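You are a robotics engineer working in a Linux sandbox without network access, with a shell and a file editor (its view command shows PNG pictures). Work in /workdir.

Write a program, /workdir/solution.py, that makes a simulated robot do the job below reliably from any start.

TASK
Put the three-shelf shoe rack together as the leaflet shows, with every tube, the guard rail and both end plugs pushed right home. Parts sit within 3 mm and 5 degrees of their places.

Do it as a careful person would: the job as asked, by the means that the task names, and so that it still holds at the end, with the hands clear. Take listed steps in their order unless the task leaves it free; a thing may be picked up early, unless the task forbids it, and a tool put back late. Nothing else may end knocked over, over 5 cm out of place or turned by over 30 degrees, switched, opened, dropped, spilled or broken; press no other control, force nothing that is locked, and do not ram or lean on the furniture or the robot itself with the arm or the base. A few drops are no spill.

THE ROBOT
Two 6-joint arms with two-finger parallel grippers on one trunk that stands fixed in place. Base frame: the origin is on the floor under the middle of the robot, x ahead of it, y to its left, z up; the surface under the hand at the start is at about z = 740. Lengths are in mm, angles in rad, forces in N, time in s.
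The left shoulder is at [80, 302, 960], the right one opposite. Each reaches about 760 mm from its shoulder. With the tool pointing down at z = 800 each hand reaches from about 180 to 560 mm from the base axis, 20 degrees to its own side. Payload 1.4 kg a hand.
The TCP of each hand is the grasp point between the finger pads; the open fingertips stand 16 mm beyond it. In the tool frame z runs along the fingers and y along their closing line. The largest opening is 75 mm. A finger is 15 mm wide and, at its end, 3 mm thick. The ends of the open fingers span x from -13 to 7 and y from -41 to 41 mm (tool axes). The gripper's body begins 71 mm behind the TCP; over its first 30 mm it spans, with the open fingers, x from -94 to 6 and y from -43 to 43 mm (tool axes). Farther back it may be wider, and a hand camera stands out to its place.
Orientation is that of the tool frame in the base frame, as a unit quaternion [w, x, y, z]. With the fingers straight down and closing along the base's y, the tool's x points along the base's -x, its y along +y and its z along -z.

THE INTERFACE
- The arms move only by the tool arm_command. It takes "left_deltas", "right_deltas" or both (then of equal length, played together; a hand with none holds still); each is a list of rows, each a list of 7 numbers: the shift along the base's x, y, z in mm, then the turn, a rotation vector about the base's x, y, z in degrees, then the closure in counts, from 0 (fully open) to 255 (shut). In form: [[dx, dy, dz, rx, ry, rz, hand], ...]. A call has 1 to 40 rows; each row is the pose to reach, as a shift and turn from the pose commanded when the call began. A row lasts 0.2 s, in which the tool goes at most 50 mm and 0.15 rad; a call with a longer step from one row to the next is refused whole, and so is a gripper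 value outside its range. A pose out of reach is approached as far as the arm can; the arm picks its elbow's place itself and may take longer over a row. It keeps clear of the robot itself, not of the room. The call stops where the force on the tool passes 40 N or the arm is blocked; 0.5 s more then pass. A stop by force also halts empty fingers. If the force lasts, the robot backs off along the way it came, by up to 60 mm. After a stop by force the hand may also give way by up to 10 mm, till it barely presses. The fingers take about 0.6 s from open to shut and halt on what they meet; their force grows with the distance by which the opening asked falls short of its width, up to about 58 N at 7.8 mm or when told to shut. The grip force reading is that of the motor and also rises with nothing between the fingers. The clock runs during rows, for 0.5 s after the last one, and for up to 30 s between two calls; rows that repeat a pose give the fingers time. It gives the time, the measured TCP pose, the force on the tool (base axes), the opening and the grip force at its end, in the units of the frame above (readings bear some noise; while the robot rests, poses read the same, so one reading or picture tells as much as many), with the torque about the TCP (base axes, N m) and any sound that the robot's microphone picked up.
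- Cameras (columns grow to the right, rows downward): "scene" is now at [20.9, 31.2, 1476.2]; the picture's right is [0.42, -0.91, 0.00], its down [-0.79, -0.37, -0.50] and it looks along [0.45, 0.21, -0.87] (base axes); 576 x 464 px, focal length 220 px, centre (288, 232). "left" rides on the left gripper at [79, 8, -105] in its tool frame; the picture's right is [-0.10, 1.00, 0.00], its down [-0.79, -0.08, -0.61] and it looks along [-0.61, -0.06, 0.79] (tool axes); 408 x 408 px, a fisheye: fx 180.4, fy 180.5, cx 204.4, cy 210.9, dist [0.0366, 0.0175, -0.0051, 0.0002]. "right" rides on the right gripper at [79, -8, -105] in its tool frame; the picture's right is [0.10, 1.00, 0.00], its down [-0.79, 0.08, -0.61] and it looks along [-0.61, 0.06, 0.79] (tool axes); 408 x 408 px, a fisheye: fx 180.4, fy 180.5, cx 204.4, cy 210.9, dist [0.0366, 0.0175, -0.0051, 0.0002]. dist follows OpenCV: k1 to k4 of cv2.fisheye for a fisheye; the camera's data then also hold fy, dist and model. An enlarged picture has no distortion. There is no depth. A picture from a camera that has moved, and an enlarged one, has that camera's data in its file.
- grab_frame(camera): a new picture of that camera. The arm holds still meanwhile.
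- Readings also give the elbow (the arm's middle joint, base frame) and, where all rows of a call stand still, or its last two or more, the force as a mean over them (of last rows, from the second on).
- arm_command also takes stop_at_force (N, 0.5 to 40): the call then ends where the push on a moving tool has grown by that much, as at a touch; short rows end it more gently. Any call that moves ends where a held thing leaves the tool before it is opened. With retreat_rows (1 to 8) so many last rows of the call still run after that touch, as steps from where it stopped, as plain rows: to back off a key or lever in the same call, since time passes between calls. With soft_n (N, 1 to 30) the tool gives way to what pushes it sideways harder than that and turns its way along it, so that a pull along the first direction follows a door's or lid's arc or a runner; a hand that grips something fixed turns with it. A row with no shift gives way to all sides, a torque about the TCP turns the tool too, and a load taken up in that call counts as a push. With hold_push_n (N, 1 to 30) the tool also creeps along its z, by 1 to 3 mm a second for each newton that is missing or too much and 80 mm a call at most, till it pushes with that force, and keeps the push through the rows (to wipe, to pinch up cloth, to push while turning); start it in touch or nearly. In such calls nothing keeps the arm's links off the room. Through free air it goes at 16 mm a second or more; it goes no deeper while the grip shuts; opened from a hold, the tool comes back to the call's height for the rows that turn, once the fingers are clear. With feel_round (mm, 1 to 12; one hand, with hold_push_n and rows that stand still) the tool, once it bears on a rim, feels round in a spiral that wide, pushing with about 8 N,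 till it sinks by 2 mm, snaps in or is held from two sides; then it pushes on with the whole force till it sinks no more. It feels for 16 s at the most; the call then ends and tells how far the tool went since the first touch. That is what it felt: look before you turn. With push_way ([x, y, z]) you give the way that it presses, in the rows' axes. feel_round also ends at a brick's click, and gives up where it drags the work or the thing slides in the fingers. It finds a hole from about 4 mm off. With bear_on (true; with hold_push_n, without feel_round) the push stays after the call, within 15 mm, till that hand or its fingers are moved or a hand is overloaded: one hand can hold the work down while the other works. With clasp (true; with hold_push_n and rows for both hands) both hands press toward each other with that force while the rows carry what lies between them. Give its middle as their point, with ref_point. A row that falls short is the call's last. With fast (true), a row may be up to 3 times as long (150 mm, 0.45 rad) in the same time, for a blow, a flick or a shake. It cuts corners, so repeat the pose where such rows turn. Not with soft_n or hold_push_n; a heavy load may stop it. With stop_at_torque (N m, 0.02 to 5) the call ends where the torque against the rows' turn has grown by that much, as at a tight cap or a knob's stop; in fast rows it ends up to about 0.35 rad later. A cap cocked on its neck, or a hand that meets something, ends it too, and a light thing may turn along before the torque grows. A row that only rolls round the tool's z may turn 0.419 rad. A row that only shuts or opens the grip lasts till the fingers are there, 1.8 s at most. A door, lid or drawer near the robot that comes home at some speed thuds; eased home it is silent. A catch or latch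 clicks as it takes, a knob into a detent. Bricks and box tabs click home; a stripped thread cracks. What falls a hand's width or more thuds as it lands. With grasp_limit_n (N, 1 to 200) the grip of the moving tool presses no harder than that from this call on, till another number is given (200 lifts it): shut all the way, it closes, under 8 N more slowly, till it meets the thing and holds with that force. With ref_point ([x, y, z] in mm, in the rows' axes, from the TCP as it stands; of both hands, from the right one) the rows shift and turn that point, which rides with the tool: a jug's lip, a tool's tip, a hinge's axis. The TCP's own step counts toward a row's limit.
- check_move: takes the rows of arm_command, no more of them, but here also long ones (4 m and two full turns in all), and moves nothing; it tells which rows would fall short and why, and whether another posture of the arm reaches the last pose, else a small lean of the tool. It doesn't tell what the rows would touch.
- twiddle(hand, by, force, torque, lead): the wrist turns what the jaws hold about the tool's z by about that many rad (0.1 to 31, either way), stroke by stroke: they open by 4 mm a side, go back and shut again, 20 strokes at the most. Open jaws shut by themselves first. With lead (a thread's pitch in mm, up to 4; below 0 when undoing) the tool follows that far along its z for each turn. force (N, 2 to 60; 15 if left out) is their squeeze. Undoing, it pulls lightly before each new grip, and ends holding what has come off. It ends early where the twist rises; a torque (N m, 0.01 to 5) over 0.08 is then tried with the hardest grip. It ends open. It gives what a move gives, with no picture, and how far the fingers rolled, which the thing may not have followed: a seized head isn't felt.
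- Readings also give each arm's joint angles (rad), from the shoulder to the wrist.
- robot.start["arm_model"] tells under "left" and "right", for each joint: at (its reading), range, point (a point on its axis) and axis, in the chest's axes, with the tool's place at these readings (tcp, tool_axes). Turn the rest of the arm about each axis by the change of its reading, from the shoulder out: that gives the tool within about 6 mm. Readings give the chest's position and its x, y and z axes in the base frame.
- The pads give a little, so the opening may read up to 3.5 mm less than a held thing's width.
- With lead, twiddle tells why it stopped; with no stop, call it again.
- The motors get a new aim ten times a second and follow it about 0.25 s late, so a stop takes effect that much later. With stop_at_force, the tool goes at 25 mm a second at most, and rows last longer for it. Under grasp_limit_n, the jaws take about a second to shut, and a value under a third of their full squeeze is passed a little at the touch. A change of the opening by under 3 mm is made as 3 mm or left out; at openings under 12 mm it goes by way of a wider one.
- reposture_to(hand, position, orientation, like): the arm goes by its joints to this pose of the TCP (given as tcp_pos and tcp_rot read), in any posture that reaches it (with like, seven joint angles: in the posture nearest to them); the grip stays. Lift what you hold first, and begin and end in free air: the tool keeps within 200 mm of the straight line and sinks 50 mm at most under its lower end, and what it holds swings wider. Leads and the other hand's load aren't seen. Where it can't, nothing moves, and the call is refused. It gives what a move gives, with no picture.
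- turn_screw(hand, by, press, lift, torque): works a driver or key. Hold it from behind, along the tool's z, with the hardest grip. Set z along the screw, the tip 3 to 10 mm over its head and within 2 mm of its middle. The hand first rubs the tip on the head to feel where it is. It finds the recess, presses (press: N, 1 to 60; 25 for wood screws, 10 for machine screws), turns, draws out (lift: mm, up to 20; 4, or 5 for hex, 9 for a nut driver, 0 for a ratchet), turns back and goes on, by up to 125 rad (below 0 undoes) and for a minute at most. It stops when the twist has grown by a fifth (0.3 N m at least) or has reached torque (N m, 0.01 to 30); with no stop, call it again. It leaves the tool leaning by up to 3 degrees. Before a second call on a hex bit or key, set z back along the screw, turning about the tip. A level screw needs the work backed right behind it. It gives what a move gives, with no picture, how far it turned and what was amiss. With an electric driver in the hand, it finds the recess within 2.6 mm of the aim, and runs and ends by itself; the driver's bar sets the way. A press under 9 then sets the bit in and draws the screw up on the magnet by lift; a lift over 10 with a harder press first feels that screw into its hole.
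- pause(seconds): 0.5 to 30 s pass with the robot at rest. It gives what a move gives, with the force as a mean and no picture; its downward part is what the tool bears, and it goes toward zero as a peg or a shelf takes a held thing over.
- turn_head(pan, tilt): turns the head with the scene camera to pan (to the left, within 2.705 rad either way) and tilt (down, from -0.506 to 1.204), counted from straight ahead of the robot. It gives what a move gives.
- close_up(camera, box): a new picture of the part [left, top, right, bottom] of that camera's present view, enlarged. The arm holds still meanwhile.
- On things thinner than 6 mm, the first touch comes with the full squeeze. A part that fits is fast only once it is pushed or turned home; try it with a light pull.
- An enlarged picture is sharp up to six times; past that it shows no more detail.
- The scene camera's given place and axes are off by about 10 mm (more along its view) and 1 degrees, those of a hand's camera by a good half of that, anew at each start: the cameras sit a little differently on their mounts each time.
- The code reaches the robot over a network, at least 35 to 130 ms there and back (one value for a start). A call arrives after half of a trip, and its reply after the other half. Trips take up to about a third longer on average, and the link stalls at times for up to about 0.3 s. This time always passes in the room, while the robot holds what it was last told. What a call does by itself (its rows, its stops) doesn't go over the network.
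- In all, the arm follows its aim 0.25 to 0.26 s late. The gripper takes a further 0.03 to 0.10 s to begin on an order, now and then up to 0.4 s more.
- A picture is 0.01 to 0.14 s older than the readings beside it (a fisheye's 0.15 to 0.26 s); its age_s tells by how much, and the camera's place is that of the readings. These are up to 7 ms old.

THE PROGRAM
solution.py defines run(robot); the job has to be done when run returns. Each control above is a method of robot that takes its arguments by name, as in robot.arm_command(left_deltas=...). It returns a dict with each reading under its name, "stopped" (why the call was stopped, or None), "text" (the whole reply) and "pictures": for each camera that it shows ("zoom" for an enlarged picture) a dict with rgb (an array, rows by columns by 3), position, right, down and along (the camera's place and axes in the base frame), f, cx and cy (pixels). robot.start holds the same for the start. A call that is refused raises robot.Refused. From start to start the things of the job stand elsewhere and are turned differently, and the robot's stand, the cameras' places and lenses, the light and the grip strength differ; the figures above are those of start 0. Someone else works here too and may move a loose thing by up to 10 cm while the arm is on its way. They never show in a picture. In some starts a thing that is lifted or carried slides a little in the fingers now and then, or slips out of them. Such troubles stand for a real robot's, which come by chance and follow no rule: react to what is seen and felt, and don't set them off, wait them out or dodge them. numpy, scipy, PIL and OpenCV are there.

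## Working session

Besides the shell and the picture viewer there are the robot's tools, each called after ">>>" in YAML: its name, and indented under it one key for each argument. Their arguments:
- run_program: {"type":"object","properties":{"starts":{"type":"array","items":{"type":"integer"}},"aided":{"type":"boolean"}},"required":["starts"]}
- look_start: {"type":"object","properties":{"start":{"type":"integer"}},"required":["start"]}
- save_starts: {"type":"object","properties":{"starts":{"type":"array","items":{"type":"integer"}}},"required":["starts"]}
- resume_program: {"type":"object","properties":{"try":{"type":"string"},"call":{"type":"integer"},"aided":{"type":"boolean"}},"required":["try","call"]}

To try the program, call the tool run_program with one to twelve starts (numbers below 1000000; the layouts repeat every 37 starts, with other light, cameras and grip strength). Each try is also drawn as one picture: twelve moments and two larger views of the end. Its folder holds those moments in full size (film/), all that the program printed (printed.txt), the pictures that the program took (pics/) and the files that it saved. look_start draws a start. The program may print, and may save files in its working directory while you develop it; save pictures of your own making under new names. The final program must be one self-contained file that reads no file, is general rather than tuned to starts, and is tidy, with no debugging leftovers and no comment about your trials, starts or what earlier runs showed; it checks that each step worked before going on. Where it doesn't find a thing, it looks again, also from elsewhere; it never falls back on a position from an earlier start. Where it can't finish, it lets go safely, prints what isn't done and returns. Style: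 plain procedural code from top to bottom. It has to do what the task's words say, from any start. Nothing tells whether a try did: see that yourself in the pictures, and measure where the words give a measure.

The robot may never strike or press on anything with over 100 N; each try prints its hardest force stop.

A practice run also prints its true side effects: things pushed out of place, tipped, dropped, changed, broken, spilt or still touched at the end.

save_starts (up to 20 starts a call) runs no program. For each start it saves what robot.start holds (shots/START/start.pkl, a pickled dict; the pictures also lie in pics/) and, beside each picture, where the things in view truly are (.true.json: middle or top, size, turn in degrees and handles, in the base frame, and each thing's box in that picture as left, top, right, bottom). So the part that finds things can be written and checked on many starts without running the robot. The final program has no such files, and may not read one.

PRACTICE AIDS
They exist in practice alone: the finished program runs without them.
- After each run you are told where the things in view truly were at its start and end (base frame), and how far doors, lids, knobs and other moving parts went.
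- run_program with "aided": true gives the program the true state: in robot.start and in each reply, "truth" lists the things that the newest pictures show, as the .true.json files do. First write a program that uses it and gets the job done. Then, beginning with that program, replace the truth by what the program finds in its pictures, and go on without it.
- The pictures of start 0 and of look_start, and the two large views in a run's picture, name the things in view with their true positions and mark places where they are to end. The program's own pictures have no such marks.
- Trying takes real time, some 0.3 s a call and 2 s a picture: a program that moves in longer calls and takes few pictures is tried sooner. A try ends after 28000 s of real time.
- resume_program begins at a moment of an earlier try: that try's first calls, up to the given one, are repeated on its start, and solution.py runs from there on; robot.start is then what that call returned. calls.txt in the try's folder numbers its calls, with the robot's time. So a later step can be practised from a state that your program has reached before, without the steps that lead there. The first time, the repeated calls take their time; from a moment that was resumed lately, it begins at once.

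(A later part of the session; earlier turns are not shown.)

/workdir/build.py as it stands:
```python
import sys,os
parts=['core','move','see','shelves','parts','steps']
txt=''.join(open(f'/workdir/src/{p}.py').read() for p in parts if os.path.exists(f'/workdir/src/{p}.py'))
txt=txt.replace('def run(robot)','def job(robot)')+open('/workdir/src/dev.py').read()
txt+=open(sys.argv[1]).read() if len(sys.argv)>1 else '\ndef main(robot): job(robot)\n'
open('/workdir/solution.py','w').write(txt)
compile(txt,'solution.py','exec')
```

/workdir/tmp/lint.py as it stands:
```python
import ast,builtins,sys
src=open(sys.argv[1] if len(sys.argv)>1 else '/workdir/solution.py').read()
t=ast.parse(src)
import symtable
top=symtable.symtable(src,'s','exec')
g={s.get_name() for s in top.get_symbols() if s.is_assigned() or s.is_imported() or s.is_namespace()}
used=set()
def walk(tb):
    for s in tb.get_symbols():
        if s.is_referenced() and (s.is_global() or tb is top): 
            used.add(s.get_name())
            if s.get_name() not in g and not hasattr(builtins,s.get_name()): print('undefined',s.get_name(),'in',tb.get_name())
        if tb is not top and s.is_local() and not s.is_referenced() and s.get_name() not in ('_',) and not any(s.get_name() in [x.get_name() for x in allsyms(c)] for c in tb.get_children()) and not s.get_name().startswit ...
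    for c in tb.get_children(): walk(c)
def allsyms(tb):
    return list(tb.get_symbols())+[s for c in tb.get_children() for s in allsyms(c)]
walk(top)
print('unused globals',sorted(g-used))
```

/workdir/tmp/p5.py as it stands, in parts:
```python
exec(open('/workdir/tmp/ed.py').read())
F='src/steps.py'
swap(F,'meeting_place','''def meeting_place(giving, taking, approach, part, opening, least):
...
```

```bash
cd /workdir; sed -i "s#F='src/steps.py'#F='steps'#" tmp/p5.py; python3 tmp/p5.py; python3 build.py; python3 tmp/lint.py | grep -v "unused local"; time python3 tmp/f11.py sr 50 0 -50 | cut -c1-250
```

```text
unused globals ['_copy', 'go_on', 'knobs', 'run', 'state', 'tr', 'trt']
layout 50 [633.26 291.89]
   s 1.6 shelf grip [-211.4   -10.     -7.     -1.73    1.73    0.77] 42.00 0.49
   s 2.7 meeting [-211.4   72.    -7. ] [-211.4  -70.    -7. ] [280.   0. 940.] -93.00 0.91
   r 0.2 rail grips [0.   0.   0.   1.57 0.   0.  ] 0.63 [-125.    0.    0.] 50.00 0.76 meeting [-125.    0.    0.] [0. 0. 0.] [340.   0. 980.] 80.00 0.97
layout 0 [583.26 291.89]
   s 1.5 shelf grip [-211.4   -10.     -7.     -1.83    1.83    0.65] 51.00 0.84
   s 15.0 meeting [-211.4   70.    -7. ] [-211.4  -70.    -7. ] [240.   0. 940.] -93.00 0.84
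   r 0.2 rail grips [0.   0.   0.   1.75 0.   0.  ] 1.00 [-140.    0.    0.] 60.00 0.77 meeting [-140.    0.    0.] [0. 0. 0.] [340.   0. 980.] 80.00 0.97
layout -50 [552.06 291.89]
   s 0.8 shelf grip [-211.4   -10.     -7.     -1.86    1.86    0.6 ] 54.00 0.90
   s 19.8 meeting [-211.4   70.    -7. ] [-211.4  -70.    -7. ] [280.   0. 920.] -93.00 0.39
   r 0.2 rail grips [0.   0.   0.   1.75 0.   0.  ] 1.00 [-125.    0.    0.] 60.00 0.79 meeting [-125.    0.    0.] [0. 0. 0.] [340.   0. 980.] 80.00 0.97
real	0m42.557s
user	0m41.920s
sys	0m0.095s
```

>>> run_program:
  starts: [53,49,39,37,38,40,41,43,44,46,47,48]
  aided: true

```text
start 53: the program ran to its end; ended at 975 s after 557 calls; force stops 0; side effects: none; picture: runs/043_start53/film.png
truly, at the start (base frame, mm): printed rack shelf middle [551.0, 353.0, 759.0], turned -93.0 degrees; printed rack shelf middle [479.0, 768.0, 759.0], turned -3.0 degrees; printed rack shelf middle [452.0, -65.0, 759.0], turned 0.0 degrees; upright rack tube middle [309.0, 295.0, 833.0], turned -90.0 degrees; upright rack tube middle [309.0, 243.0, 833.0], turned -90.0 degrees; upright rack tube middle [309.0, 191.0, 833.0], turned -90.0 degrees; upright rack tube middle [309.0, 139.0, 833.0], turned -90.0 degrees; upright rack tube middle [365.0, 294.0, 833.0], turned -90.0 degrees; upright rack tube middle [365.0, 243.0, 833.0], turned -90.0 degrees; upright rack tube middle [365.0, 191.0, 833.0], turned -90.0 degrees; upright rack tube middle [365.0, 138.0, 833.0], turned -90.0 degrees; stiff rack panel middle [260.0, 465.0, 813.0], turned -86.0 degrees; stiff rack panel middle [295.0, 465.0, 812.0], turned -90.0 degrees; stiff rack panel middle [333.0, 465.0, 812.0], turned -90.0 degrees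; stiff rack panel middle [370.0, 465.0, 812.0], turned -90.0 degrees; rack end plug middle [259.0, 260.0, 766.0], turned -90.0 degrees
truly, at the end (base frame, mm): printed rack shelf middle [559.0, 293.0, 759.0], turned -91.0 degrees; printed rack shelf middle [559.0, 293.0, 926.0], turned -91.0 degrees; printed rack shelf middle [559.0, 294.0, 1093.0], turned -91.0 degrees; upright rack tube middle [442.0, 84.0, 1009.0], turned -88.0 degrees; stiff rack panel middle [562.0, 504.0, 839.0], turned 179.0 degrees; stiff rack panel middle [562.0, 505.0, 1006.0], turned 179.0 degrees; stiff rack panel middle [556.0, 82.0, 1006.0], turned 179.0 degrees; stiff rack panel middle [556.0, 81.0, 839.0], turned 179.0 degrees; rack end plug middle [448.0, 507.0, 1110.0], turned -1.0 degrees; rack end plug middle [442.0, 84.0, 1110.0], turned -44.0 degrees; bent guard rail middle [673.0, 292.0, 1134.0], turned -91.0 degrees; small red t-shirt middle [421.0, -315.0, 776.0], its own corners (two of the hem, then the upper outer ends) [[425.0, -394.0, 745.0], [417.0, -322.0, 745.0], [519.0, -266.0, 745.0], [344.0, -370.0, 745.0]], the middle of its top edge [444.0, -231.0, 749.0], 20% lying open; washing basket middle [430.0, -318.0, 785.0], turned 0.0 degrees; rack parts board middle [295.0, 340.0, 759.0], turned -90.0 degrees
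The rack is put together.

start 49: the program ran to its end; ended at 928 s after 559 calls; force stops 0; side effects: none; picture: runs/043_start49/film.png
truly, at the start (base frame, mm): printed rack shelf middle [664.0, 364.0, 759.0], turned -88.0 degrees; printed rack shelf middle [555.0, 771.0, 759.0], turned 2.0 degrees; printed rack shelf middle [536.0, -66.0, 759.0], turned -1.0 degrees; upright rack tube middle [411.0, 291.0, 833.0], turned -91.0 degrees; upright rack tube middle [410.0, 240.0, 833.0], turned -91.0 degrees; upright rack tube middle [409.0, 188.0, 833.0], turned -91.0 degrees; upright rack tube middle [408.0, 135.0, 833.0], turned -91.0 degrees; upright rack tube middle [467.0, 290.0, 833.0], turned -91.0 degrees; upright rack tube middle [466.0, 238.0, 833.0], turned -91.0 degrees; upright rack tube middle [465.0, 186.0, 833.0], turned -91.0 degrees; upright rack tube middle [464.0, 134.0, 833.0], turned -91.0 degrees; stiff rack panel middle [365.0, 463.0, 812.0], turned -91.0 degrees; stiff rack panel middle [402.0, 462.0, 812.0], turned -91.0 degrees; stiff rack panel middle [439.0, 461.0, 812.0], turned -91.0 degrees; stiff rack panel middle [476.0, 461.0, 812.0], turned -91.0 degrees; rack end plug middle [361.0, 258.0, 766.0], turned -91.0 degrees
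truly, at the end (base frame, mm): printed rack shelf middle [633.0, 297.0, 759.0], turned -90.0 degrees; printed rack shelf middle [633.0, 297.0, 926.0], turned -90.0 degrees; printed rack shelf middle [632.0, 297.0, 1093.0], turned -90.0 degrees; upright rack tube middle [518.0, 86.0, 1009.0], turned -98.0 degrees; upright rack tube middle [519.0, 509.0, 842.0], turned -3.0 degrees; stiff rack panel middle [634.0, 508.0, 839.0], turned 180.0 degrees; stiff rack panel middle [633.0, 509.0, 1006.0], turned 180.0 degrees; stiff rack panel middle [631.0, 86.0, 1006.0], turned 180.0 degrees; stiff rack panel middle [632.0, 85.0, 839.0], turned 180.0 degrees; rack end plug middle [361.0, 258.0, 766.0], turned -91.0 degrees; rack end plug middle [359.0, 178.0, 766.0], turned -91.0 degrees; bent guard rail middle [682.0, 742.0, 745.0], turned 10.0 degrees; small red t-shirt middle [521.0, -315.0, 776.0], its own corners (two of the hem, then the upper outer ends) [[525.0, -394.0, 745.0], [517.0, -322.0, 745.0], [619.0, -266.0, 745.0], [444.0, -370.0, 745.0]], the middle of its top edge [544.0, -231.0, 749.0], 20% lying open; washing basket middle [530.0, -318.0, 785.0], turned 0.0 degrees
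Stopped, as the rail is not to be found. Not done: the guard rail, the end plugs.

start 39: the program ran to its end; ended at 1030 s after 603 calls; force stops 0; side effects: none; picture: runs/043_start39/film.png
truly, at the start (base frame, mm): printed rack shelf middle [595.0, 340.0, 759.0], turned -90.0 degrees; printed rack shelf middle [528.0, 770.0, 759.0], turned 6.0 degrees; printed rack shelf middle [500.0, -70.0, 759.0], turned 0.0 degrees; upright rack tube middle [359.0, 294.0, 833.0], turned -90.0 degrees; upright rack tube middle [359.0, 243.0, 833.0], turned -90.0 degrees; upright rack tube middle [359.0, 191.0, 833.0], turned -90.0 degrees; upright rack tube middle [359.0, 138.0, 833.0], turned -90.0 degrees; upright rack tube middle [415.0, 294.0, 833.0], turned -90.0 degrees; upright rack tube middle [415.0, 242.0, 833.0], turned -90.0 degrees; upright rack tube middle [415.0, 191.0, 833.0], turned -90.0 degrees; upright rack tube middle [415.0, 138.0, 833.0], turned -90.0 degrees; stiff rack panel middle [309.0, 465.0, 812.0], turned -90.0 degrees; stiff rack panel middle [346.0, 465.0, 812.0], turned -90.0 degrees; stiff rack panel middle [383.0, 465.0, 812.0], turned -90.0 degrees; stiff rack panel middle [420.0, 465.0, 812.0], turned -90.0 degrees; rack end plug middle [309.0, 260.0, 766.0], turned -90.0 degrees
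truly, at the end (base frame, mm): printed rack shelf middle [583.0, 296.0, 759.0], turned -91.0 degrees; printed rack shelf middle [584.0, 296.0, 926.0], turned -91.0 degrees; printed rack shelf middle [584.0, 296.0, 1093.0], turned -91.0 degrees; upright rack tube middle [467.0, 86.0, 1009.0], turned -97.0 degrees; upright rack tube middle [472.0, 509.0, 842.0], turned 1.0 degrees; stiff rack panel middle [587.0, 507.0, 839.0], turned 179.0 degrees; stiff rack panel middle [587.0, 508.0, 1006.0], turned 179.0 degrees; stiff rack panel middle [582.0, 84.0, 1006.0], turned 179.0 degrees; stiff rack panel middle [580.0, 84.0, 839.0], turned 179.0 degrees; rack end plug middle [309.0, 180.0, 766.0], turned -90.0 degrees; bent guard rail middle [691.0, 294.0, 1143.0], turned -91.0 degrees; small red t-shirt middle [471.0, -315.0, 776.0], its own corners (two of the hem, then the upper outer ends) [[475.0, -394.0, 745.0], [467.0, -322.0, 745.0], [569.0, -266.0, 745.0], [394.0, -370.0, 745.0]], the middle of its top edge [494.0, -231.0, 749.0], 20% lying open; washing basket middle [480.0, -318.0, 785.0], turned 0.0 degrees
Stopped, as the rail is not to be found. Not done: the guard rail, the end plugs.

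start 37: the program ran to its end; ended at 920 s after 551 calls; force stops 0; side effects: none; picture: runs/043_start37/film.png
truly, at the start (base frame, mm): printed rack shelf middle [596.0, 337.0, 759.0], turned -91.0 degrees; printed rack shelf middle [506.0, 748.0, 759.0], turned -1.0 degrees; printed rack shelf middle [500.0, -70.0, 759.0], turned 0.0 degrees; upright rack tube middle [359.0, 294.0, 833.0], turned -90.0 degrees; upright rack tube middle [359.0, 243.0, 833.0], turned -90.0 degrees; upright rack tube middle [359.0, 191.0, 833.0], turned -90.0 degrees; upright rack tube middle [359.0, 138.0, 833.0], turned -90.0 degrees; upright rack tube middle [415.0, 294.0, 833.0], turned -90.0 degrees; upright rack tube middle [415.0, 242.0, 833.0], turned -90.0 degrees; upright rack tube middle [415.0, 191.0, 833.0], turned -90.0 degrees; upright rack tube middle [415.0, 138.0, 833.0], turned -90.0 degrees; stiff rack panel middle [309.0, 465.0, 812.0], turned -90.0 degrees; stiff rack panel middle [346.0, 465.0, 812.0], turned -90.0 degrees; stiff rack panel middle [383.0, 465.0, 812.0], turned -90.0 degrees; stiff rack panel middle [420.0, 465.0, 812.0], turned -90.0 degrees; rack end plug middle [309.0, 260.0, 766.0], turned -90.0 degrees
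truly, at the end (base frame, mm): printed rack shelf middle [571.0, 292.0, 759.0], turned -92.0 degrees; printed rack shelf middle [570.0, 292.0, 926.0], turned -92.0 degrees; printed rack shelf middle [570.0, 293.0, 1093.0], turned -92.0 degrees; upright rack tube middle [450.0, 85.0, 1009.0], turned -100.0 degrees; stiff rack panel middle [577.0, 504.0, 839.0], turned 178.0 degrees; stiff rack panel middle [576.0, 504.0, 1006.0], turned 178.0 degrees; stiff rack panel middle [563.0, 81.0, 1006.0], turned 178.0 degrees; stiff rack panel middle [565.0, 81.0, 839.0], turned 178.0 degrees; rack end plug middle [462.0, 508.0, 1110.0], turned -35.0 degrees; rack end plug middle [449.0, 85.0, 1110.0], turned -78.0 degrees; bent guard rail middle [684.0, 289.0, 1134.0], turned -92.0 degrees; small red t-shirt middle [471.0, -315.0, 776.0], its own corners (two of the hem, then the upper outer ends) [[475.0, -394.0, 745.0], [467.0, -322.0, 745.0], [569.0, -266.0, 745.0], [394.0, -370.0, 745.0]], the middle of its top edge [494.0, -231.0, 749.0], 20% lying open; washing basket middle [480.0, -318.0, 785.0], turned 0.0 degrees
The rack is put together.

start 38: the program ran to its end; ended at 695 s after 423 calls; force stops 0; side effects: rack shelf is still touched; rack shelf does not stay where it was left; picture: runs/043_start38/film.png
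truly, at the start (base frame, mm): printed rack shelf middle [595.0, 340.0, 759.0], turned -90.0 degrees; printed rack shelf middle [500.0, 750.0, 759.0], turned 0.0 degrees; printed rack shelf middle [500.0, -70.0, 759.0], turned 0.0 degrees; upright rack tube middle [359.0, 294.0, 833.0], turned -90.0 degrees; upright rack tube middle [359.0, 243.0, 833.0], turned -90.0 degrees; upright rack tube middle [359.0, 191.0, 833.0], turned -90.0 degrees; upright rack tube middle [359.0, 138.0, 833.0], turned -90.0 degrees; upright rack tube middle [415.0, 294.0, 833.0], turned -90.0 degrees; upright rack tube middle [415.0, 242.0, 833.0], turned -90.0 degrees; upright rack tube middle [415.0, 191.0, 833.0], turned -90.0 degrees; upright rack tube middle [415.0, 138.0, 833.0], turned -90.0 degrees; stiff rack panel middle [309.0, 465.0, 812.0], turned -90.0 degrees; stiff rack panel middle [346.0, 465.0, 812.0], turned -90.0 degrees; stiff rack panel middle [383.0, 465.0, 812.0], turned -90.0 degrees; stiff rack panel middle [420.0, 465.0, 812.0], turned -90.0 degrees; rack end plug middle [309.0, 260.0, 766.0], turned -90.0 degrees
truly, at the end (base frame, mm): printed rack shelf middle [572.0, 299.0, 759.0], turned -91.0 degrees; printed rack shelf middle [572.0, 300.0, 926.0], turned -91.0 degrees; printed rack shelf middle [334.0, -206.0, 895.0], turned -101.0 degrees; upright rack tube middle [456.0, 89.0, 1009.0], turned -99.0 degrees; upright rack tube middle [684.0, 87.0, 1009.0], turned -123.0 degrees; upright rack tube middle [688.0, 509.0, 1009.0], turned -52.0 degrees; upright rack tube middle [460.0, 513.0, 1009.0], turned -63.0 degrees; stiff rack panel middle [574.0, 511.0, 839.0], turned 179.0 degrees; stiff rack panel middle [574.0, 512.0, 1006.0], turned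 179.0 degrees; stiff rack panel middle [570.0, 88.0, 1006.0], turned 180.0 degrees; stiff rack panel middle [570.0, 88.0, 839.0], turned 180.0 degrees; small red t-shirt middle [471.0, -315.0, 776.0], its own corners (two of the hem, then the upper outer ends) [[475.0, -394.0, 745.0], [467.0, -322.0, 745.0], [569.0, -266.0, 745.0], [394.0, -370.0, 745.0]], the middle of its top edge [494.0, -231.0, 749.0], 20% lying open; washing basket middle [480.0, -318.0, 785.0], turned 0.0 degrees; rack parts board middle [345.0, 340.0, 759.0], turned -90.0 degrees
Stopped, as the left arm finds no free way. Not done: the top shelf, the guard rail, the end plugs.
The left hand stays where it is, as the left arm finds no free way.

start 40: the program ran to its end; ended at 995 s after 623 calls; force stops 0; side effects: none; picture: runs/043_start40/film.png
truly, at the start (base frame, mm): printed rack shelf middle [606.0, 352.0, 759.0], turned -88.0 degrees; printed rack shelf middle [496.0, 759.0, 759.0], turned 2.0 degrees; printed rack shelf middle [500.0, -70.0, 759.0], turned 0.0 degrees; upright rack tube middle [359.0, 294.0, 833.0], turned -90.0 degrees; upright rack tube middle [359.0, 243.0, 833.0], turned -90.0 degrees; upright rack tube middle [359.0, 191.0, 833.0], turned -90.0 degrees; upright rack tube middle [359.0, 138.0, 833.0], turned -90.0 degrees; upright rack tube middle [415.0, 294.0, 833.0], turned -90.0 degrees; upright rack tube middle [415.0, 242.0, 833.0], turned -90.0 degrees; upright rack tube middle [415.0, 191.0, 833.0], turned -90.0 degrees; upright rack tube middle [415.0, 138.0, 833.0], turned -90.0 degrees; stiff rack panel middle [309.0, 465.0, 812.0], turned -90.0 degrees; stiff rack panel middle [346.0, 465.0, 812.0], turned -90.0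 degrees; stiff rack panel middle [383.0, 465.0, 812.0], turned -90.0 degrees; stiff rack panel middle [420.0, 465.0, 812.0], turned -90.0 degrees; rack end plug middle [309.0, 260.0, 766.0], turned -90.0 degrees
truly, at the end (base frame, mm): printed rack shelf middle [588.0, 312.0, 759.0], turned -90.0 degrees; printed rack shelf middle [588.0, 312.0, 926.0], turned -90.0 degrees; printed rack shelf middle [587.0, 313.0, 1093.0], turned -90.0 degrees; upright rack tube middle [474.0, 100.0, 1009.0], turned -96.0 degrees; upright rack tube middle [473.0, 523.0, 842.0], turned 3.0 degrees; stiff rack panel middle [587.0, 523.0, 839.0], turned -180.0 degrees; stiff rack panel middle [587.0, 524.0, 1006.0], turned -180.0 degrees; stiff rack panel middle [588.0, 101.0, 1006.0], turned -180.0 degrees; stiff rack panel middle [589.0, 101.0, 839.0], turned -180.0 degrees; rack end plug middle [309.0, 180.0, 766.0], turned -90.0 degrees; bent guard rail middle [706.0, 311.0, 1090.0], turned -87.0 degrees; small red t-shirt middle [471.0, -315.0, 776.0], its own corners (two of the hem, then the upper outer ends) [[475.0, -394.0, 745.0], [467.0, -322.0, 745.0], [569.0, -266.0, 745.0], [394.0, -370.0, 745.0]], the middle of its top edge [494.0, -231.0, 749.0], 20% lying open; washing basket middle [480.0, -318.0, 785.0], turned 0.0 degrees
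Stopped, as the rail is not to be found. Not done: the guard rail, the end plugs.

start 41: the program ran to its end; ended at 941 s after 548 calls; force stops 0; side effects: none; picture: runs/043_start41/film.png
truly, at the start (base frame, mm): printed rack shelf middle [595.0, 340.0, 759.0], turned -90.0 degrees; printed rack shelf middle [500.0, 750.0, 759.0], turned 0.0 degrees; printed rack shelf middle [476.0, -50.0, 759.0], turned 0.0 degrees; upright rack tube middle [363.0, 304.0, 833.0], turned -89.0 degrees; upright rack tube middle [364.0, 253.0, 833.0], turned -89.0 degrees; upright rack tube middle [365.0, 200.0, 833.0], turned -89.0 degrees; upright rack tube middle [365.0, 148.0, 833.0], turned -89.0 degrees; upright rack tube middle [419.0, 305.0, 833.0], turned -89.0 degrees; upright rack tube middle [420.0, 253.0, 833.0], turned -89.0 degrees; upright rack tube middle [421.0, 201.0, 833.0], turned -89.0 degrees; upright rack tube middle [421.0, 149.0, 833.0], turned -89.0 degrees; stiff rack panel middle [311.0, 474.0, 812.0], turned -89.0 degrees; stiff rack panel middle [348.0, 474.0, 812.0], turned -89.0 degrees; stiff rack panel middle [385.0, 475.0, 812.0], turned -89.0 degrees; stiff rack panel middle [422.0, 475.0, 812.0], turned -89.0 degrees; rack end plug middle [314.0, 269.0, 766.0], turned -89.0 degrees
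truly, at the end (base frame, mm): printed rack shelf middle [592.0, 317.0, 759.0], turned -88.0 degrees; printed rack shelf middle [591.0, 317.0, 926.0], turned -88.0 degrees; printed rack shelf middle [591.0, 317.0, 1093.0], turned -88.0 degrees; upright rack tube middle [483.0, 103.0, 1009.0], turned -98.0 degrees; upright rack tube middle [472.0, 525.0, 842.0], turned 2.0 degrees; stiff rack panel middle [586.0, 529.0, 839.0], turned -178.0 degrees; stiff rack panel middle [585.0, 529.0, 1006.0], turned -178.0 degrees; stiff rack panel middle [596.0, 106.0, 1006.0], turned -178.0 degrees; stiff rack panel middle [597.0, 106.0, 839.0], turned -179.0 degrees; rack end plug middle [315.0, 189.0, 766.0], turned -89.0 degrees; bent guard rail middle [683.0, 323.0, 1143.0], turned -94.0 degrees; small red t-shirt middle [471.0, -315.0, 776.0], its own corners (two of the hem, then the upper outer ends) [[475.0, -394.0, 745.0], [467.0, -322.0, 745.0], [569.0, -266.0, 745.0], [394.0, -370.0, 745.0]], the middle of its top edge [494.0, -231.0, 749.0], 20% lying open; washing basket middle [480.0, -318.0, 785.0], turned 0.0 degrees
Stopped, as the rail is not to be found. Not done: the guard rail, the end plugs.

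start 43: the program ran to its end; ended at 908 s after 533 calls; force stops 0; side effects: none; picture: runs/043_start43/film.png
truly, at the start (base frame, mm): printed rack shelf middle [595.0, 340.0, 759.0], turned -90.0 degrees; printed rack shelf middle [500.0, 750.0, 759.0], turned 0.0 degrees; printed rack shelf middle [499.0, -60.0, 759.0], turned 0.0 degrees; upright rack tube middle [359.0, 294.0, 833.0], turned -90.0 degrees; upright rack tube middle [359.0, 243.0, 833.0], turned -90.0 degrees; upright rack tube middle [359.0, 191.0, 833.0], turned -90.0 degrees; upright rack tube middle [359.0, 138.0, 833.0], turned -90.0 degrees; upright rack tube middle [415.0, 294.0, 833.0], turned -90.0 degrees; upright rack tube middle [415.0, 242.0, 833.0], turned -90.0 degrees; upright rack tube middle [415.0, 191.0, 833.0], turned -90.0 degrees; upright rack tube middle [415.0, 138.0, 833.0], turned -90.0 degrees; stiff rack panel middle [309.0, 465.0, 812.0], turned -90.0 degrees; stiff rack panel middle [346.0, 465.0, 812.0], turned -90.0 degrees; stiff rack panel middle [383.0, 465.0, 812.0], turned -90.0 degrees; stiff rack panel middle [420.0, 465.0, 812.0], turned -90.0 degrees; rack end plug middle [309.0, 260.0, 766.0], turned -90.0 degrees
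truly, at the end (base frame, mm): printed rack shelf middle [574.0, 295.0, 759.0], turned -90.0 degrees; printed rack shelf middle [575.0, 295.0, 926.0], turned -90.0 degrees; printed rack shelf middle [575.0, 294.0, 1093.0], turned -90.0 degrees; upright rack tube middle [462.0, 82.0, 1009.0], turned -100.0 degrees; stiff rack panel middle [573.0, 507.0, 839.0], turned -180.0 degrees; stiff rack panel middle [573.0, 506.0, 1006.0], turned -180.0 degrees; stiff rack panel middle [576.0, 83.0, 1006.0], turned -180.0 degrees; stiff rack panel middle [576.0, 83.0, 839.0], turned -180.0 degrees; rack end plug middle [460.0, 505.0, 1110.0], turned -35.0 degrees; rack end plug middle [462.0, 82.0, 1110.0], turned -78.0 degrees; bent guard rail middle [689.0, 295.0, 1134.0], turned -90.0 degrees; small red t-shirt middle [471.0, -315.0, 776.0], its own corners (two of the hem, then the upper outer ends) [[475.0, -394.0, 745.0], [467.0, -322.0, 745.0], [569.0, -266.0, 745.0], [394.0, -370.0, 745.0]], the middle of its top edge [494.0, -231.0, 749.0], 20% lying open; washing basket middle [480.0, -318.0, 785.0], turned 0.0 degrees
The rack is put together.

start 44: the program ran to its end; ended at 917 s after 554 calls; force stops 0; side effects: none; picture: runs/043_start44/film.png
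truly, at the start (base frame, mm): printed rack shelf middle [645.0, 340.0, 759.0], turned -90.0 degrees; printed rack shelf middle [550.0, 750.0, 759.0], turned 0.0 degrees; printed rack shelf middle [550.0, -70.0, 759.0], turned 0.0 degrees; upright rack tube middle [409.0, 294.0, 833.0], turned -90.0 degrees; upright rack tube middle [409.0, 243.0, 833.0], turned -90.0 degrees; upright rack tube middle [409.0, 191.0, 833.0], turned -90.0 degrees; upright rack tube middle [409.0, 138.0, 833.0], turned -90.0 degrees; upright rack tube middle [465.0, 294.0, 833.0], turned -90.0 degrees; upright rack tube middle [465.0, 242.0, 833.0], turned -90.0 degrees; upright rack tube middle [465.0, 191.0, 833.0], turned -90.0 degrees; upright rack tube middle [465.0, 138.0, 833.0], turned -90.0 degrees; stiff rack panel middle [359.0, 465.0, 812.0], turned -90.0 degrees; stiff rack panel middle [396.0, 465.0, 812.0], turned -90.0 degrees; stiff rack panel middle [433.0, 465.0, 812.0], turned -90.0 degrees; stiff rack panel middle [470.0, 465.0, 812.0], turned -90.0 degrees; rack end plug middle [359.0, 260.0, 766.0], turned -90.0 degrees
truly, at the end (base frame, mm): printed rack shelf middle [624.0, 300.0, 759.0], turned -90.0 degrees; printed rack shelf middle [623.0, 301.0, 926.0], turned -90.0 degrees; printed rack shelf middle [623.0, 301.0, 1093.0], turned -90.0 degrees; upright rack tube middle [508.0, 90.0, 1009.0], turned -97.0 degrees; upright rack tube middle [511.0, 513.0, 842.0], turned 15.0 degrees; stiff rack panel middle [625.0, 512.0, 839.0], turned 180.0 degrees; stiff rack panel middle [624.0, 513.0, 1006.0], turned 180.0 degrees; stiff rack panel middle [622.0, 89.0, 1006.0], turned 180.0 degrees; stiff rack panel middle [622.0, 89.0, 839.0], turned 180.0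 degrees; rack end plug middle [359.0, 260.0, 766.0], turned -90.0 degrees; rack end plug middle [359.0, 180.0, 766.0], turned -90.0 degrees; bent guard rail middle [706.0, 726.0, 745.0], turned -1.0 degrees; small red t-shirt middle [521.0, -315.0, 776.0], its own corners (two of the hem, then the upper outer ends) [[525.0, -394.0, 745.0], [517.0, -322.0, 745.0], [619.0, -266.0, 745.0], [444.0, -370.0, 745.0]], the middle of its top edge [544.0, -231.0, 749.0], 20% lying open; washing basket middle [530.0, -318.0, 785.0], turned 0.0 degrees
Stopped, as the rail is not to be found. Not done: the guard rail, the end plugs.

start 46: the program ran to its end; ended at 1589 s after 987 calls; force stops 0; side effects: none; picture: runs/043_start46/film.png
truly, at the start (base frame, mm): printed rack shelf middle [596.0, 332.0, 759.0], turned -92.0 degrees; printed rack shelf middle [515.0, 746.0, 759.0], turned -2.0 degrees; printed rack shelf middle [500.0, -70.0, 759.0], turned 0.0 degrees; upright rack tube middle [361.0, 285.0, 833.0], turned -90.0 degrees; upright rack tube middle [361.0, 233.0, 833.0], turned -90.0 degrees; upright rack tube middle [360.0, 181.0, 833.0], turned -90.0 degrees; upright rack tube middle [360.0, 129.0, 833.0], turned -90.0 degrees; upright rack tube middle [417.0, 284.0, 833.0], turned -90.0 degrees; upright rack tube middle [417.0, 232.0, 833.0], turned -90.0 degrees; upright rack tube middle [416.0, 180.0, 833.0], turned -90.0 degrees; upright rack tube middle [416.0, 128.0, 833.0], turned -90.0 degrees; stiff rack panel middle [312.0, 456.0, 812.0], turned -90.0 degrees; stiff rack panel middle [349.0, 455.0, 812.0], turned -90.0 degrees; stiff rack panel middle [386.0, 455.0, 812.0], turned -90.0 degrees; stiff rack panel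 middle [423.0, 455.0, 812.0], turned -90.0 degrees; rack end plug middle [311.0, 251.0, 766.0], turned -90.0 degrees
truly, at the end (base frame, mm): printed rack shelf middle [584.0, 294.0, 759.0], turned -90.0 degrees; printed rack shelf middle [584.0, 294.0, 926.0], turned -90.0 degrees; printed rack shelf middle [585.0, 294.0, 1093.0], turned -90.0 degrees; stiff rack panel middle [585.0, 505.0, 839.0], turned 180.0 degrees; stiff rack panel middle [585.0, 506.0, 1006.0], turned 180.0 degrees; stiff rack panel middle [583.0, 82.0, 1006.0], turned 180.0 degrees; stiff rack panel middle [584.0, 82.0, 839.0], turned 180.0 degrees; rack end plug middle [472.0, 506.0, 1110.0], turned -32.0 degrees; rack end plug middle [470.0, 83.0, 1110.0], turned -74.0 degrees; bent guard rail middle [699.0, 294.0, 1134.0], turned -90.0 degrees; small red t-shirt middle [471.0, -315.0, 776.0], its own corners (two of the hem, then the upper outer ends) [[475.0, -394.0, 745.0], [467.0, -322.0, 745.0], [569.0, -266.0, 745.0], [394.0, -370.0, 745.0]], the middle of its top edge [494.0, -231.0, 749.0], 20% lying open; washing basket middle [480.0, -318.0, 785.0], turned 0.0 degrees
The rack is put together.

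start 47: the program ran to its end; ended at 905 s after 548 calls; force stops 0; side effects: none; picture: runs/043_start47/film.png
truly, at the start (base frame, mm): printed rack shelf middle [603.0, 349.0, 759.0], turned -90.0 degrees; printed rack shelf middle [511.0, 759.0, 759.0], turned 0.0 degrees; printed rack shelf middle [523.0, -65.0, 759.0], turned 0.0 degrees; upright rack tube middle [359.0, 294.0, 833.0], turned -90.0 degrees; upright rack tube middle [359.0, 243.0, 833.0], turned -90.0 degrees; upright rack tube middle [359.0, 191.0, 833.0], turned -90.0 degrees; upright rack tube middle [359.0, 138.0, 833.0], turned -90.0 degrees; upright rack tube middle [415.0, 294.0, 833.0], turned -90.0 degrees; upright rack tube middle [415.0, 242.0, 833.0], turned -90.0 degrees; upright rack tube middle [415.0, 191.0, 833.0], turned -90.0 degrees; upright rack tube middle [415.0, 138.0, 833.0], turned -90.0 degrees; stiff rack panel middle [309.0, 465.0, 812.0], turned -90.0 degrees; stiff rack panel middle [346.0, 465.0, 812.0], turned -90.0 degrees; stiff rack panel middle [383.0, 465.0, 812.0], turned -90.0 degrees; stiff rack panel middle [420.0, 465.0, 812.0], turned -90.0 degrees; rack end plug middle [309.0, 260.0, 766.0], turned -90.0 degrees
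truly, at the end (base frame, mm): printed rack shelf middle [575.0, 304.0, 759.0], turned -89.0 degrees; printed rack shelf middle [574.0, 304.0, 926.0], turned -89.0 degrees; printed rack shelf middle [574.0, 304.0, 1093.0], turned -89.0 degrees; upright rack tube middle [466.0, 90.0, 1009.0], turned -89.0 degrees; stiff rack panel middle [570.0, 516.0, 839.0], turned -179.0 degrees; stiff rack panel middle [569.0, 516.0, 1006.0], turned -179.0 degrees; stiff rack panel middle [579.0, 92.0, 1006.0], turned -179.0 degrees; stiff rack panel middle [580.0, 93.0, 839.0], turned -179.0 degrees; rack end plug middle [455.0, 512.0, 1110.0], turned -33.0 degrees; rack end plug middle [465.0, 89.0, 1110.0], turned -76.0 degrees; bent guard rail middle [688.0, 307.0, 1134.0], turned -89.0 degrees; small red t-shirt middle [471.0, -315.0, 776.0], its own corners (two of the hem, then the upper outer ends) [[475.0, -394.0, 745.0], [467.0, -322.0, 745.0], [569.0, -266.0, 745.0], [394.0, -370.0, 745.0]], the middle of its top edge [494.0, -231.0, 749.0], 20% lying open; washing basket middle [480.0, -318.0, 785.0], turned 0.0 degrees
The rack is put together.

start 48: the program ran to its end; ended at 899 s after 531 calls; force stops 0; side effects: none; picture: runs/043_start48/film.png
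truly, at the start (base frame, mm): printed rack shelf middle [604.0, 341.0, 759.0], turned -88.0 degrees; printed rack shelf middle [496.0, 748.0, 759.0], turned 2.0 degrees; printed rack shelf middle [500.0, -70.0, 759.0], turned 0.0 degrees; upright rack tube middle [359.0, 294.0, 833.0], turned -90.0 degrees; upright rack tube middle [359.0, 243.0, 833.0], turned -90.0 degrees; upright rack tube middle [359.0, 191.0, 833.0], turned -90.0 degrees; upright rack tube middle [359.0, 138.0, 833.0], turned -90.0 degrees; upright rack tube middle [415.0, 294.0, 833.0], turned -90.0 degrees; upright rack tube middle [415.0, 242.0, 833.0], turned -90.0 degrees; upright rack tube middle [415.0, 191.0, 833.0], turned -90.0 degrees; upright rack tube middle [415.0, 138.0, 833.0], turned -90.0 degrees; stiff rack panel middle [309.0, 465.0, 812.0], turned -90.0 degrees; stiff rack panel middle [346.0, 465.0, 812.0], turned -90.0 degrees; stiff rack panel middle [383.0, 465.0, 812.0], turned -90.0 degrees; stiff rack panel middle [420.0, 465.0, 812.0], turned -90.0 degrees; rack end plug middle [309.0, 260.0, 766.0], turned -90.0 degrees
truly, at the end (base frame, mm): printed rack shelf middle [575.0, 289.0, 759.0], turned -91.0 degrees; printed rack shelf middle [575.0, 289.0, 926.0], turned -91.0 degrees; printed rack shelf middle [575.0, 290.0, 1093.0], turned -91.0 degrees; upright rack tube middle [458.0, 79.0, 1009.0], turned -99.0 degrees; stiff rack panel middle [578.0, 500.0, 839.0], turned 179.0 degrees; stiff rack panel middle [578.0, 500.0, 1006.0], turned 179.0 degrees; stiff rack panel middle [573.0, 78.0, 1006.0], turned 179.0 degrees; stiff rack panel middle [573.0, 77.0, 839.0], turned 179.0 degrees; rack end plug middle [463.0, 503.0, 1110.0], turned -23.0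 degrees; rack end plug middle [458.0, 80.0, 1110.0], turned -76.0 degrees; bent guard rail middle [689.0, 288.0, 1134.0], turned -91.0 degrees; small red t-shirt middle [471.0, -315.0, 776.0], its own corners (two of the hem, then the upper outer ends) [[475.0, -394.0, 745.0], [467.0, -322.0, 745.0], [569.0, -266.0, 745.0], [394.0, -370.0, 745.0]], the middle of its top edge [494.0, -231.0, 749.0], 20% lying open; washing basket middle [480.0, -318.0, 785.0], turned 0.0 degrees
The rack is put together.
```

```bash
cd /workdir; for s in 53 49 39 37 38 40 41 43 44 46 47 48; do echo "== $s"; grep "MISHAP\|failed\|  !\|tight\|missed by\|Traceback" runs/043_start$s/trace.txt | cut -c1-200 | head -24; done
```

```text
== 53
[0 0s]   tight route [8] 2 1 792 [12.57 12.57]
[1 3s]   tight route [7] 59 141 1132 [13.07 25.2 ]
[71 105s]   missed by left [2.67 1.51 2.83] [ 0.   -0.25  0.08]
[91 137s]   missed by left [-1.94  0.38 -5.33] [0.02 0.23 0.05]
[92 138s]   missed by left [ 1.27 -0.48  4.83] [-0.15 -0.51  0.04]
[220 348s] MISHAP panel is not down [np.True_, np.False_]
[247 389s]   missed by left [-1.64  0.27 -4.55] [-0.5   0.77  0.3 ]
[262 420s]   missed by left [-0.91 -3.92 -0.5 ] [ 0.32  0.61 -0.07]
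[386 627s]   missed by left [ 0.08  0.43 -4.37] [0.53 0.74 0.  ]
[401 660s]   missed by left [-2.66 -0.22  3.44] [ 0.56 -0.21  0.05]
[411 676s]   missed by left [ 0.05 -0.29 -4.05] [-0.52  0.39  0.3 ]
[426 721s]   tight route [0, 0, 0, 1, 0] 18 54 1215 [20.93 16.21]
[428 734s]   missed by right [-2.42 -2.11 -2.43] [-0.29  0.15 -0.06]
[438 756s]   missed by right [-2.47  1.26  4.57] [0.53 0.37 0.46]
[438 756s]   tight route [0, 4, 0] 34 217 1670 [24.14 30.7 ]
[448 781s]   missed by left [ 1.44  1.23 -3.57] [0.3  0.33 0.13]
[475 834s]   tight route [0, 0, 0, 0] 22 68 1396 [40.09 13.52]
== 49
[0 0s]   tight route [8] 11 15 1239 [17.94 12.68]
[1 4s]   tight route [8] 54 50 1185 [12.71 25.28]
[114 172s]   missed by left [ 0.21 -1.29  3.78] [-0.19 -0.32 -0.07]
[197 303s]   missed by left [-1.13 -0.63 -4.85] [ 0.11  0.43 -0.19]
[212 332s]   missed by left [2.22 0.07 3.64] [ 0.13 -0.49  0.23]
[239 374s]   missed by left [1.81 2.71 2.38] [ 0.57 -0.32  0.22]
[247 392s]   missed by left [-0.27 -0.91 -5.75] [-0.04  0.59 -0.04]
[249 395s]   missed by left [0.86 0.35 5.69] [ 0.12 -0.36 -0.05]
[253 399s]   missed by left [-0.79 -1.07 -5.93] [-0.37  0.53  0.01]
[307 492s]   missed by left [-1.81  0.56  3.91] [ 0.18 -0.34 -0.09]
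[489 822s]   missed by left [ 0.2   1.65 -4.4 ] [0.14 0.54 0.24]
[510 849s] MISHAP rail is not down
[518 868s]   missed by left [  2.39   0.53 -19.06] [ 0.06  2.51 -0.25]
[519 869s]   missed by left [-0.99  0.61  4.9 ] [-0.14 -0.07  0.26]
[533 886s]   missed by left [-1.26 -0.06  8.72] [-0.18 -0.91 -0.18]
[534 892s]   ! arm_command None ['heard: thud, thud']
[534 892s]   missed by left [-1.38 -2.65  8.54] [0.48 0.82 0.92]
[537 892s] MISHAP rail is not down
[544 909s] grip failed 0.00 [-0.13 -0.46  1.82]
[546 912s] MISHAP the fingers do not get hold of a part
[551 923s] MISHAP the rail is not to be found
[553 923s] MISHAP the rail is not to be found
[555 923s] MISHAP the rail is not to be found
[557 923s] MISHAP the rail is not to be found
== 39
[0 0s]   tight route [8] 9 12 1232 [17.64 12.5 ]
[1 4s]   tight route [8] 55 129 1203 [12.57 25.16]
[95 139s]   missed by left [-1.04 -0.21 -5.83] [-0.09  0.07  0.07]
[214 331s]   missed by left [ 0.89 -0.27  4.74] [ 0.03 -0.68 -0.29]
[235 365s]   missed by left [3.63 5.12 5.71] [ 1.33 -1.1   0.31]
[236 367s]   missed by left [-1.96 -2.95 -4.13] [-0.78  0.57 -0.18]
[388 634s]   missed by left [-0.54  0.15 -4.16] [-0.24  0.55  0.07]
[400 668s]   tight route [0, 0, 0, 0] 22 67 948 [26.21 24.02]
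[413 702s]   tight route [0, 7, 0] 38 242 1800 [ 5.52 30.7 ]
[453 784s]   tight route [0, 0, 0, 0] 24 83 1427 [38.34 13.51]
[480 823s] MISHAP rail is not down
[488 843s]   missed by left [  0.99  -0.01 -20.99] [0.24 3.52 0.16]
[489 844s]   missed by left [ 1.84  1.01 -5.97] [0.09 0.98 0.44]
[510 871s]   missed by left [-0.8  -0.18 14.37] [-1.26 -2.4  -0.05]
[514 878s] MISHAP rail is not down
[520 895s]   missed by left [  1.29  -0.47 -20.84] [ 0.07  3.19 -0.01]
[521 896s]   missed by left [ 1.25 -0.55 -5.53] [-0.08  1.17 -0.24]
[524 898s]   missed by left [ 0.53 -1.01  4.39] [ 0.02 -0.82 -0.24]
[533 906s]   missed by left [-1.96 -0.28 19.81] [-0.1  -3.08  0.56]
[546 928s] MISHAP rail is not down
[553 946s] MISHAP the rail does not go right down
[582 994s] MISHAP rail is not down
[590 1012s] grip failed 7.00 [0.24 0.29 1.23]
[592 1015s] MISHAP the fingers do not get hold of a part
== 37
[0 0s]   tight route [8] 11 15 1239 [17.88 12.61]
[1 4s]   tight route [6] 63 122 992 [13.35 25.23]
[89 128s]   missed by left [ 0.84 -2.63  3.53] [-0.13 -0.61  0.12]
[220 332s]   missed by left [-2.47 -2.1  -3.21] [-0.43  0.33  0.21]
[265 414s]   missed by left [-2.08 -0.28  9.26] [-0.52 -0.48  0.12]
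[269 417s]   missed by left [ 0.89 -0.62 -6.24] [-0.04  0.19 -0.09]
[361 569s]   missed by left [ 3.89 -2.89  1.59] [-0.41 -0.58  0.08]
[391 620s]   missed by left [ 2.21 -1.02  3.49] [ 0.02 -0.59 -0.24]
[416 673s]   tight route [1, 0, 1, 2] 19 73 1196 [22.83 18.5 ]
[470 790s]   tight route [0, 0, 0, 0] 22 66 1395 [39.77 13.59]
[477 803s]   missed by left [-0.68 -0.58  4.06] [ 0.03 -0.29  0.18]
[480 805s]   missed by left [ 0.88  0.21 -4.11] [-0.08  0.28  0.17]
== 38
[0 0s]   tight route [8] 12 18 1294 [18.02 12.42]
[1 4s]   tight route [7] 68 148 1060 [13.28 25.05]
[78 112s]   missed by left [ 1.09 -1.1   4.38] [-0.31  0.06  0.06]
[199 295s]   missed by left [-2.29  0.57 -3.42] [ 0.17  0.72 -0.27]
[388 610s]   missed by left [ 2.04 -0.81  3.76] [ 0.44 -0.61  0.01]
[397 624s]   missed by left [-0.87 -0.34 -4.05] [-0.38  0.45  0.18]
[412 664s]   tight route [0, 0, 2] 22 59 990 [27.71 24.01]
[423 695s] MISHAP the left arm finds no free way
[423 695s] MISHAP the left arm finds no free way
[423 695s] MISHAP the left arm finds no free way
[423 695s] MISHAP the left arm finds no free way
[423 695s] MISHAP the left arm finds no free way
[423 695s] MISHAP the left arm finds no free way
== 40
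[0 0s]   tight route [9] 9 12 1245 [17.57 12.35]
[44 58s]   missed by left [0.83 1.95 3.47] [-0.28 -0.37 -0.14]
[215 329s]   missed by left [-3.22 -1.3  -4.32] [-0.27  0.62  0.35]
[356 569s]   missed by left [-1.36 -0.22 -4.01] [ 0.24  0.71 -0.14]
[373 603s]   missed by left [2.68 0.09 4.2 ] [ 0.3  -0.52  0.16]
[397 655s]   tight route [0, 0, 0, 0] 26 67 751 [37.6   0.91]
[398 665s]   missed by right [-3.61 -0.38 -2.03] [-0.4   0.21  0.13]
[400 666s]   tight route [0, 0, 0, 0] 109 310 1743 [143.26  18.51]
[408 692s]   tight route [0, 0, 4, 0] 37 188 1822 [ 6.99 30.6 ]
[410 706s]   missed by left [ 2.71  3.42 -0.87] [ 0.8  -0.22  0.85]
[448 774s]   tight route [0, 0, 0, 0] 22 66 1411 [45.61 13.45]
[475 813s] MISHAP rail is not down
[483 832s]   missed by left [  0.2    0.23 -21.36] [0.3  3.68 0.11]
[484 833s]   missed by left [ 0.3   0.73 -8.72] [ 0.13  1.66 -0.02]
[490 838s]   missed by left [-2.17  0.33 32.01] [-0.72 -5.84 -0.55]
[507 855s]   missed by left [ 1.    0.31 -3.87] [0.04 0.02 0.08]
[527 874s] MISHAP the rail does not go into its sockets
[605 964s] MISHAP rail is not down
[612 980s] grip failed 0.00 [-0.45  1.71  0.48]
[614 984s] MISHAP the fingers do not get hold of a part
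[617 991s] MISHAP the rail is not to be found
[619 991s] MISHAP the rail is not to be found
[621 991s] MISHAP the rail is not to be found
[623 991s] MISHAP the rail is not to be found
== 41
[1 2s]   tight route [7] 60 129 1049 [13.06 25.19]
[67 98s]   missed by left [3.39 1.28 8.35] [ 0.55 -0.55 -0.25]
[68 100s]   missed by left [-0.97 -0.62 -4.36] [-0.27  0.12 -0.16]
[71 104s]   missed by left [0.19 0.92 5.03] [-0.22  0.16  0.07]
[73 107s]   missed by left [-1.37 -0.69 -3.8 ] [-0.22  0.09  0.05]
[354 578s]   missed by left [ 0.29 -0.25  5.07] [-0.62 -0.67 -0.01]
[377 624s]   missed by left [ 1.4  -0.09  3.81] [ 0.08 -0.63 -0.11]
[471 826s] MISHAP rail is not down
[480 848s]   missed by left [  1.74  -0.7  -21.46] [0.32 3.62 0.03]
[481 849s]   missed by left [ 1.96 -0.52 -8.49] [ 0.03  1.14 -0.02]
[485 854s]   missed by left [-0.26  0.01  4.58] [-1.55 -1.3   0.19]
[488 856s]   missed by left [-0.89 -0.07  7.83] [-0.49 -1.21 -0.23]
[491 859s]   missed by left [-0.97 -1.92  5.84] [-0.62 -0.97 -0.59]
[502 873s]   missed by left [  1.43  -0.43 -13.1 ] [ 0.12  2.08 -0.32]
[523 899s]   missed by left [-1.32  0.44 12.58] [ 0.32 -1.91 -0.17]
[527 906s] MISHAP rail is not down
[533 922s] grip failed 5.70 [0.37 0.21 5.57]
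[535 925s] MISHAP the fingers do not get hold of a part
[540 935s] MISHAP the rail is not to be found
[542 935s] MISHAP the rail is not to be found
[544 935s] MISHAP the rail is not to be found
[546 935s] MISHAP the rail is not to be found
[548 935s] MISHAP the rail is not to be found
== 43
[0 0s]   tight route [8] 11 15 1238 [17.79 12.56]
[30 36s]   missed by right [-0.74 -0.13 -5.03] [-0.26  0.63  0.03]
[54 71s]   missed by left [4.28 0.58 0.37] [-0.35 -0.22  0.34]
[72 101s]   missed by left [2.08 0.88 5.64] [-0.27 -0.3  -0.16]
[221 345s]   missed by left [-0.6  -3.98 -3.1 ] [-0.52 -0.04 -0.27]
[272 430s]   missed by left [ 1.33  0.49 -3.86] [-0.17  0.39  0.11]
[376 609s]   missed by left [3.39 1.09 1.93] [-0.05 -0.64  0.02]
[385 623s]   missed by left [-0.29  0.29 -4.58] [-0.26  0.55  0.24]
== 44
[0 0s]   tight route [8] 14 23 1341 [18.56 12.55]
[129 196s]   missed by left [0.42 1.83 5.23] [ 0.23 -0.56 -0.12]
[177 264s]   missed by left [ 7.5  -1.21  1.47] [ 0.03 -1.81  0.45]
[178 271s]   missed by left [-6.82  0.78  1.66] [ 1.66 -0.84  0.11]
[216 334s]   missed by left [-0.9  -0.63 -6.73] [-0.18  0.81  0.32]
[245 393s]   missed by left [-2.75  1.19 -3.1 ] [-0.29  0.37  0.36]
[288 459s]   tight route [0, 0, 0, 1] 33 38 1157 [10.54 11.89]
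[348 557s]   missed by left [ 0.41 -0.97  4.93] [-0.38 -0.51  0.1 ]
[377 609s]   missed by left [ 1.33  1.6  -4.73] [-0.3  -0.18 -0.21]
[384 623s]   missed by left [-1.58 -2.01 -4.88] [-0.38  0.8   0.01]
[387 627s] MISHAP panel is not down [np.True_, np.False_]
[426 699s]   missed by right [-2.95 -2.21 -3.07] [ 0.06  0.51 -0.18]
[485 812s]   missed by left [-0.8  -0.65  4.65] [-0.23 -0.36  0.14]
[504 837s] MISHAP rail is not down
[506 846s]   missed by left [-0.25  0.54 -4.03] [-0.27  0.28  0.17]
[512 856s]   missed by left [  2.02  -1.27 -14.87] [-0.12  2.12 -0.18]
[513 857s]   missed by left [ 0.81 -1.63 -6.55] [-0.15  1.2  -0.12]
[527 874s]   missed by left [-3.23  4.83 16.69] [ 0.73 -2.47  0.94]
[528 881s]   ! arm_command None ['heard: thud']
[528 881s]   missed by left [-2.74 -0.76  7.48] [0.19 0.9  0.22]
[531 881s] MISHAP rail is not down
[539 899s] grip failed 0.00 [-0.08  0.16  0.26]
[541 902s] MISHAP the fingers do not get hold of a part
[546 912s] MISHAP the rail is not to be found
== 46
[0 0s]   tight route [8] 15 24 1286 [18.24 12.63]
[67 95s]   missed by left [-3.12  0.46 -3.23] [-0.05  0.39 -0.14]
[71 100s]   missed by left [1.87 0.37 4.44] [ 0.07 -0.56 -0.13]
[93 135s]   missed by left [-3.47 -1.49 -1.64] [ 0.02  0.23 -0.07]
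[146 219s]   missed by left [ 4.43  0.83 -0.71] [-0.11 -0.36  0.11]
[159 238s]   missed by left [-1.66 -1.09 -3.55] [ 0.08  0.29 -0.11]
[167 250s]   missed by left [-2.29  1.8  -4.08] [-0.23  0.12  0.06]
[197 293s]   missed by left [-2.08  2.75 -6.24] [0.35 0.91 0.11]
[214 324s]   missed by left [ 2.21 -1.1   4.4 ] [ 0.2  -0.65 -0.14]
[254 390s]   missed by left [-2.3   0.05 -5.41] [0.17 0.8  0.14]
[255 394s]   missed by left [1.05 0.64 4.31] [-0.05  0.11  0.02]
[314 493s]   missed by left [-0.57 -3.87  1.7 ] [-0.04 -0.11 -0.13]
[318 496s]   missed by left [-0.83  4.72 -0.86] [-0.14  0.22  0.13]
[408 629s] MISHAP panel is not down [np.True_, np.False_]
[433 668s]   missed by left [ 0.27  0.52 -4.  ] [ 0.13  0.37 -0.23]
[436 674s] MISHAP panel is not down [np.True_, np.False_]
[450 697s]   missed by left [ 2.81 -1.55  3.56] [-0.23 -0.41 -0.06]
[463 715s]   missed by left [-2.17 -1.29 -4.3 ] [0.22 0.4  0.12]
[464 721s]   missed by left [-0.13  2.64  3.13] [ 0.07  0.12 -0.26]
[466 721s] MISHAP panel is not down [np.True_, np.False_]
[470 729s]   missed by left [-0.7  -2.48 -4.98] [ 0.21  0.39 -0.08]
[479 742s] MISHAP a panel does not go over both its tubes
[527 808s] MISHAP panel is not down [np.True_, np.False_]
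[555 854s] MISHAP panel is not down [np.True_, np.False_]
== 47
[0 0s]   tight route [8] 12 18 1291 [18.17 12.56]
[1 4s]   tight route [7] 64 131 1032 [13.35 25.25]
[29 37s]   missed by right [-1.89  0.11 -6.05] [-0.42  0.51 -0.33]
[33 42s]   missed by right [2.1  1.23 4.35] [ 0.28 -0.13  0.75]
[70 100s]   missed by left [ 1.8  -1.92  3.49] [ 0.13 -0.5   0.03]
[202 298s]   missed by left [-1.69  1.85 -3.32] [0.35 0.87 0.22]
[232 348s]   missed by left [-3.21 -2.56 -1.29] [-0.29  0.15 -0.34]
[370 573s]   missed by left [-1.41  1.5  -7.49] [0.71 1.39 0.08]
[371 579s]   missed by left [ 0.73 -3.25  5.84] [ 0.65 -0.39 -0.26]
[422 692s]   tight route [0, 7, 0, 0] 36 204 1888 [25.32 30.71]
[466 775s]   tight route [0, 0, 0, 0] 22 64 1406 [38.84 13.52]
== 48
[0 0s]   tight route [8] 14 23 1320 [18.41 12.58]
[1 4s]   tight route [8] 60 147 1249 [12.57 25.2 ]
[71 102s]   missed by left [-0.67 -2.52 -3.22] [-0.37  0.1  -0.1 ]
[234 361s]   missed by left [ 0.29 -0.78  4.64] [-0.03 -0.05 -0.14]
[351 551s]   missed by left [ 0.84 -1.46  4.  ] [-0.58 -0.73 -0.11]
[387 615s]   missed by left [-0.98  0.47 -4.55] [-0.58  0.93  0.4 ]
[403 663s]   tight route [4, 0, 2] 18 47 1225 [20.05 14.54]
[414 691s]   missed by right [ 4.13  0.53 -0.43] [-0.24 -0.68 -0.42]
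[415 695s]   tight route [0, 8, 0] 37 217 1845 [24.13 30.63]
[455 773s]   tight route [0, 0, 0, 0] 22 75 1424 [44.21 13.5 ]
```

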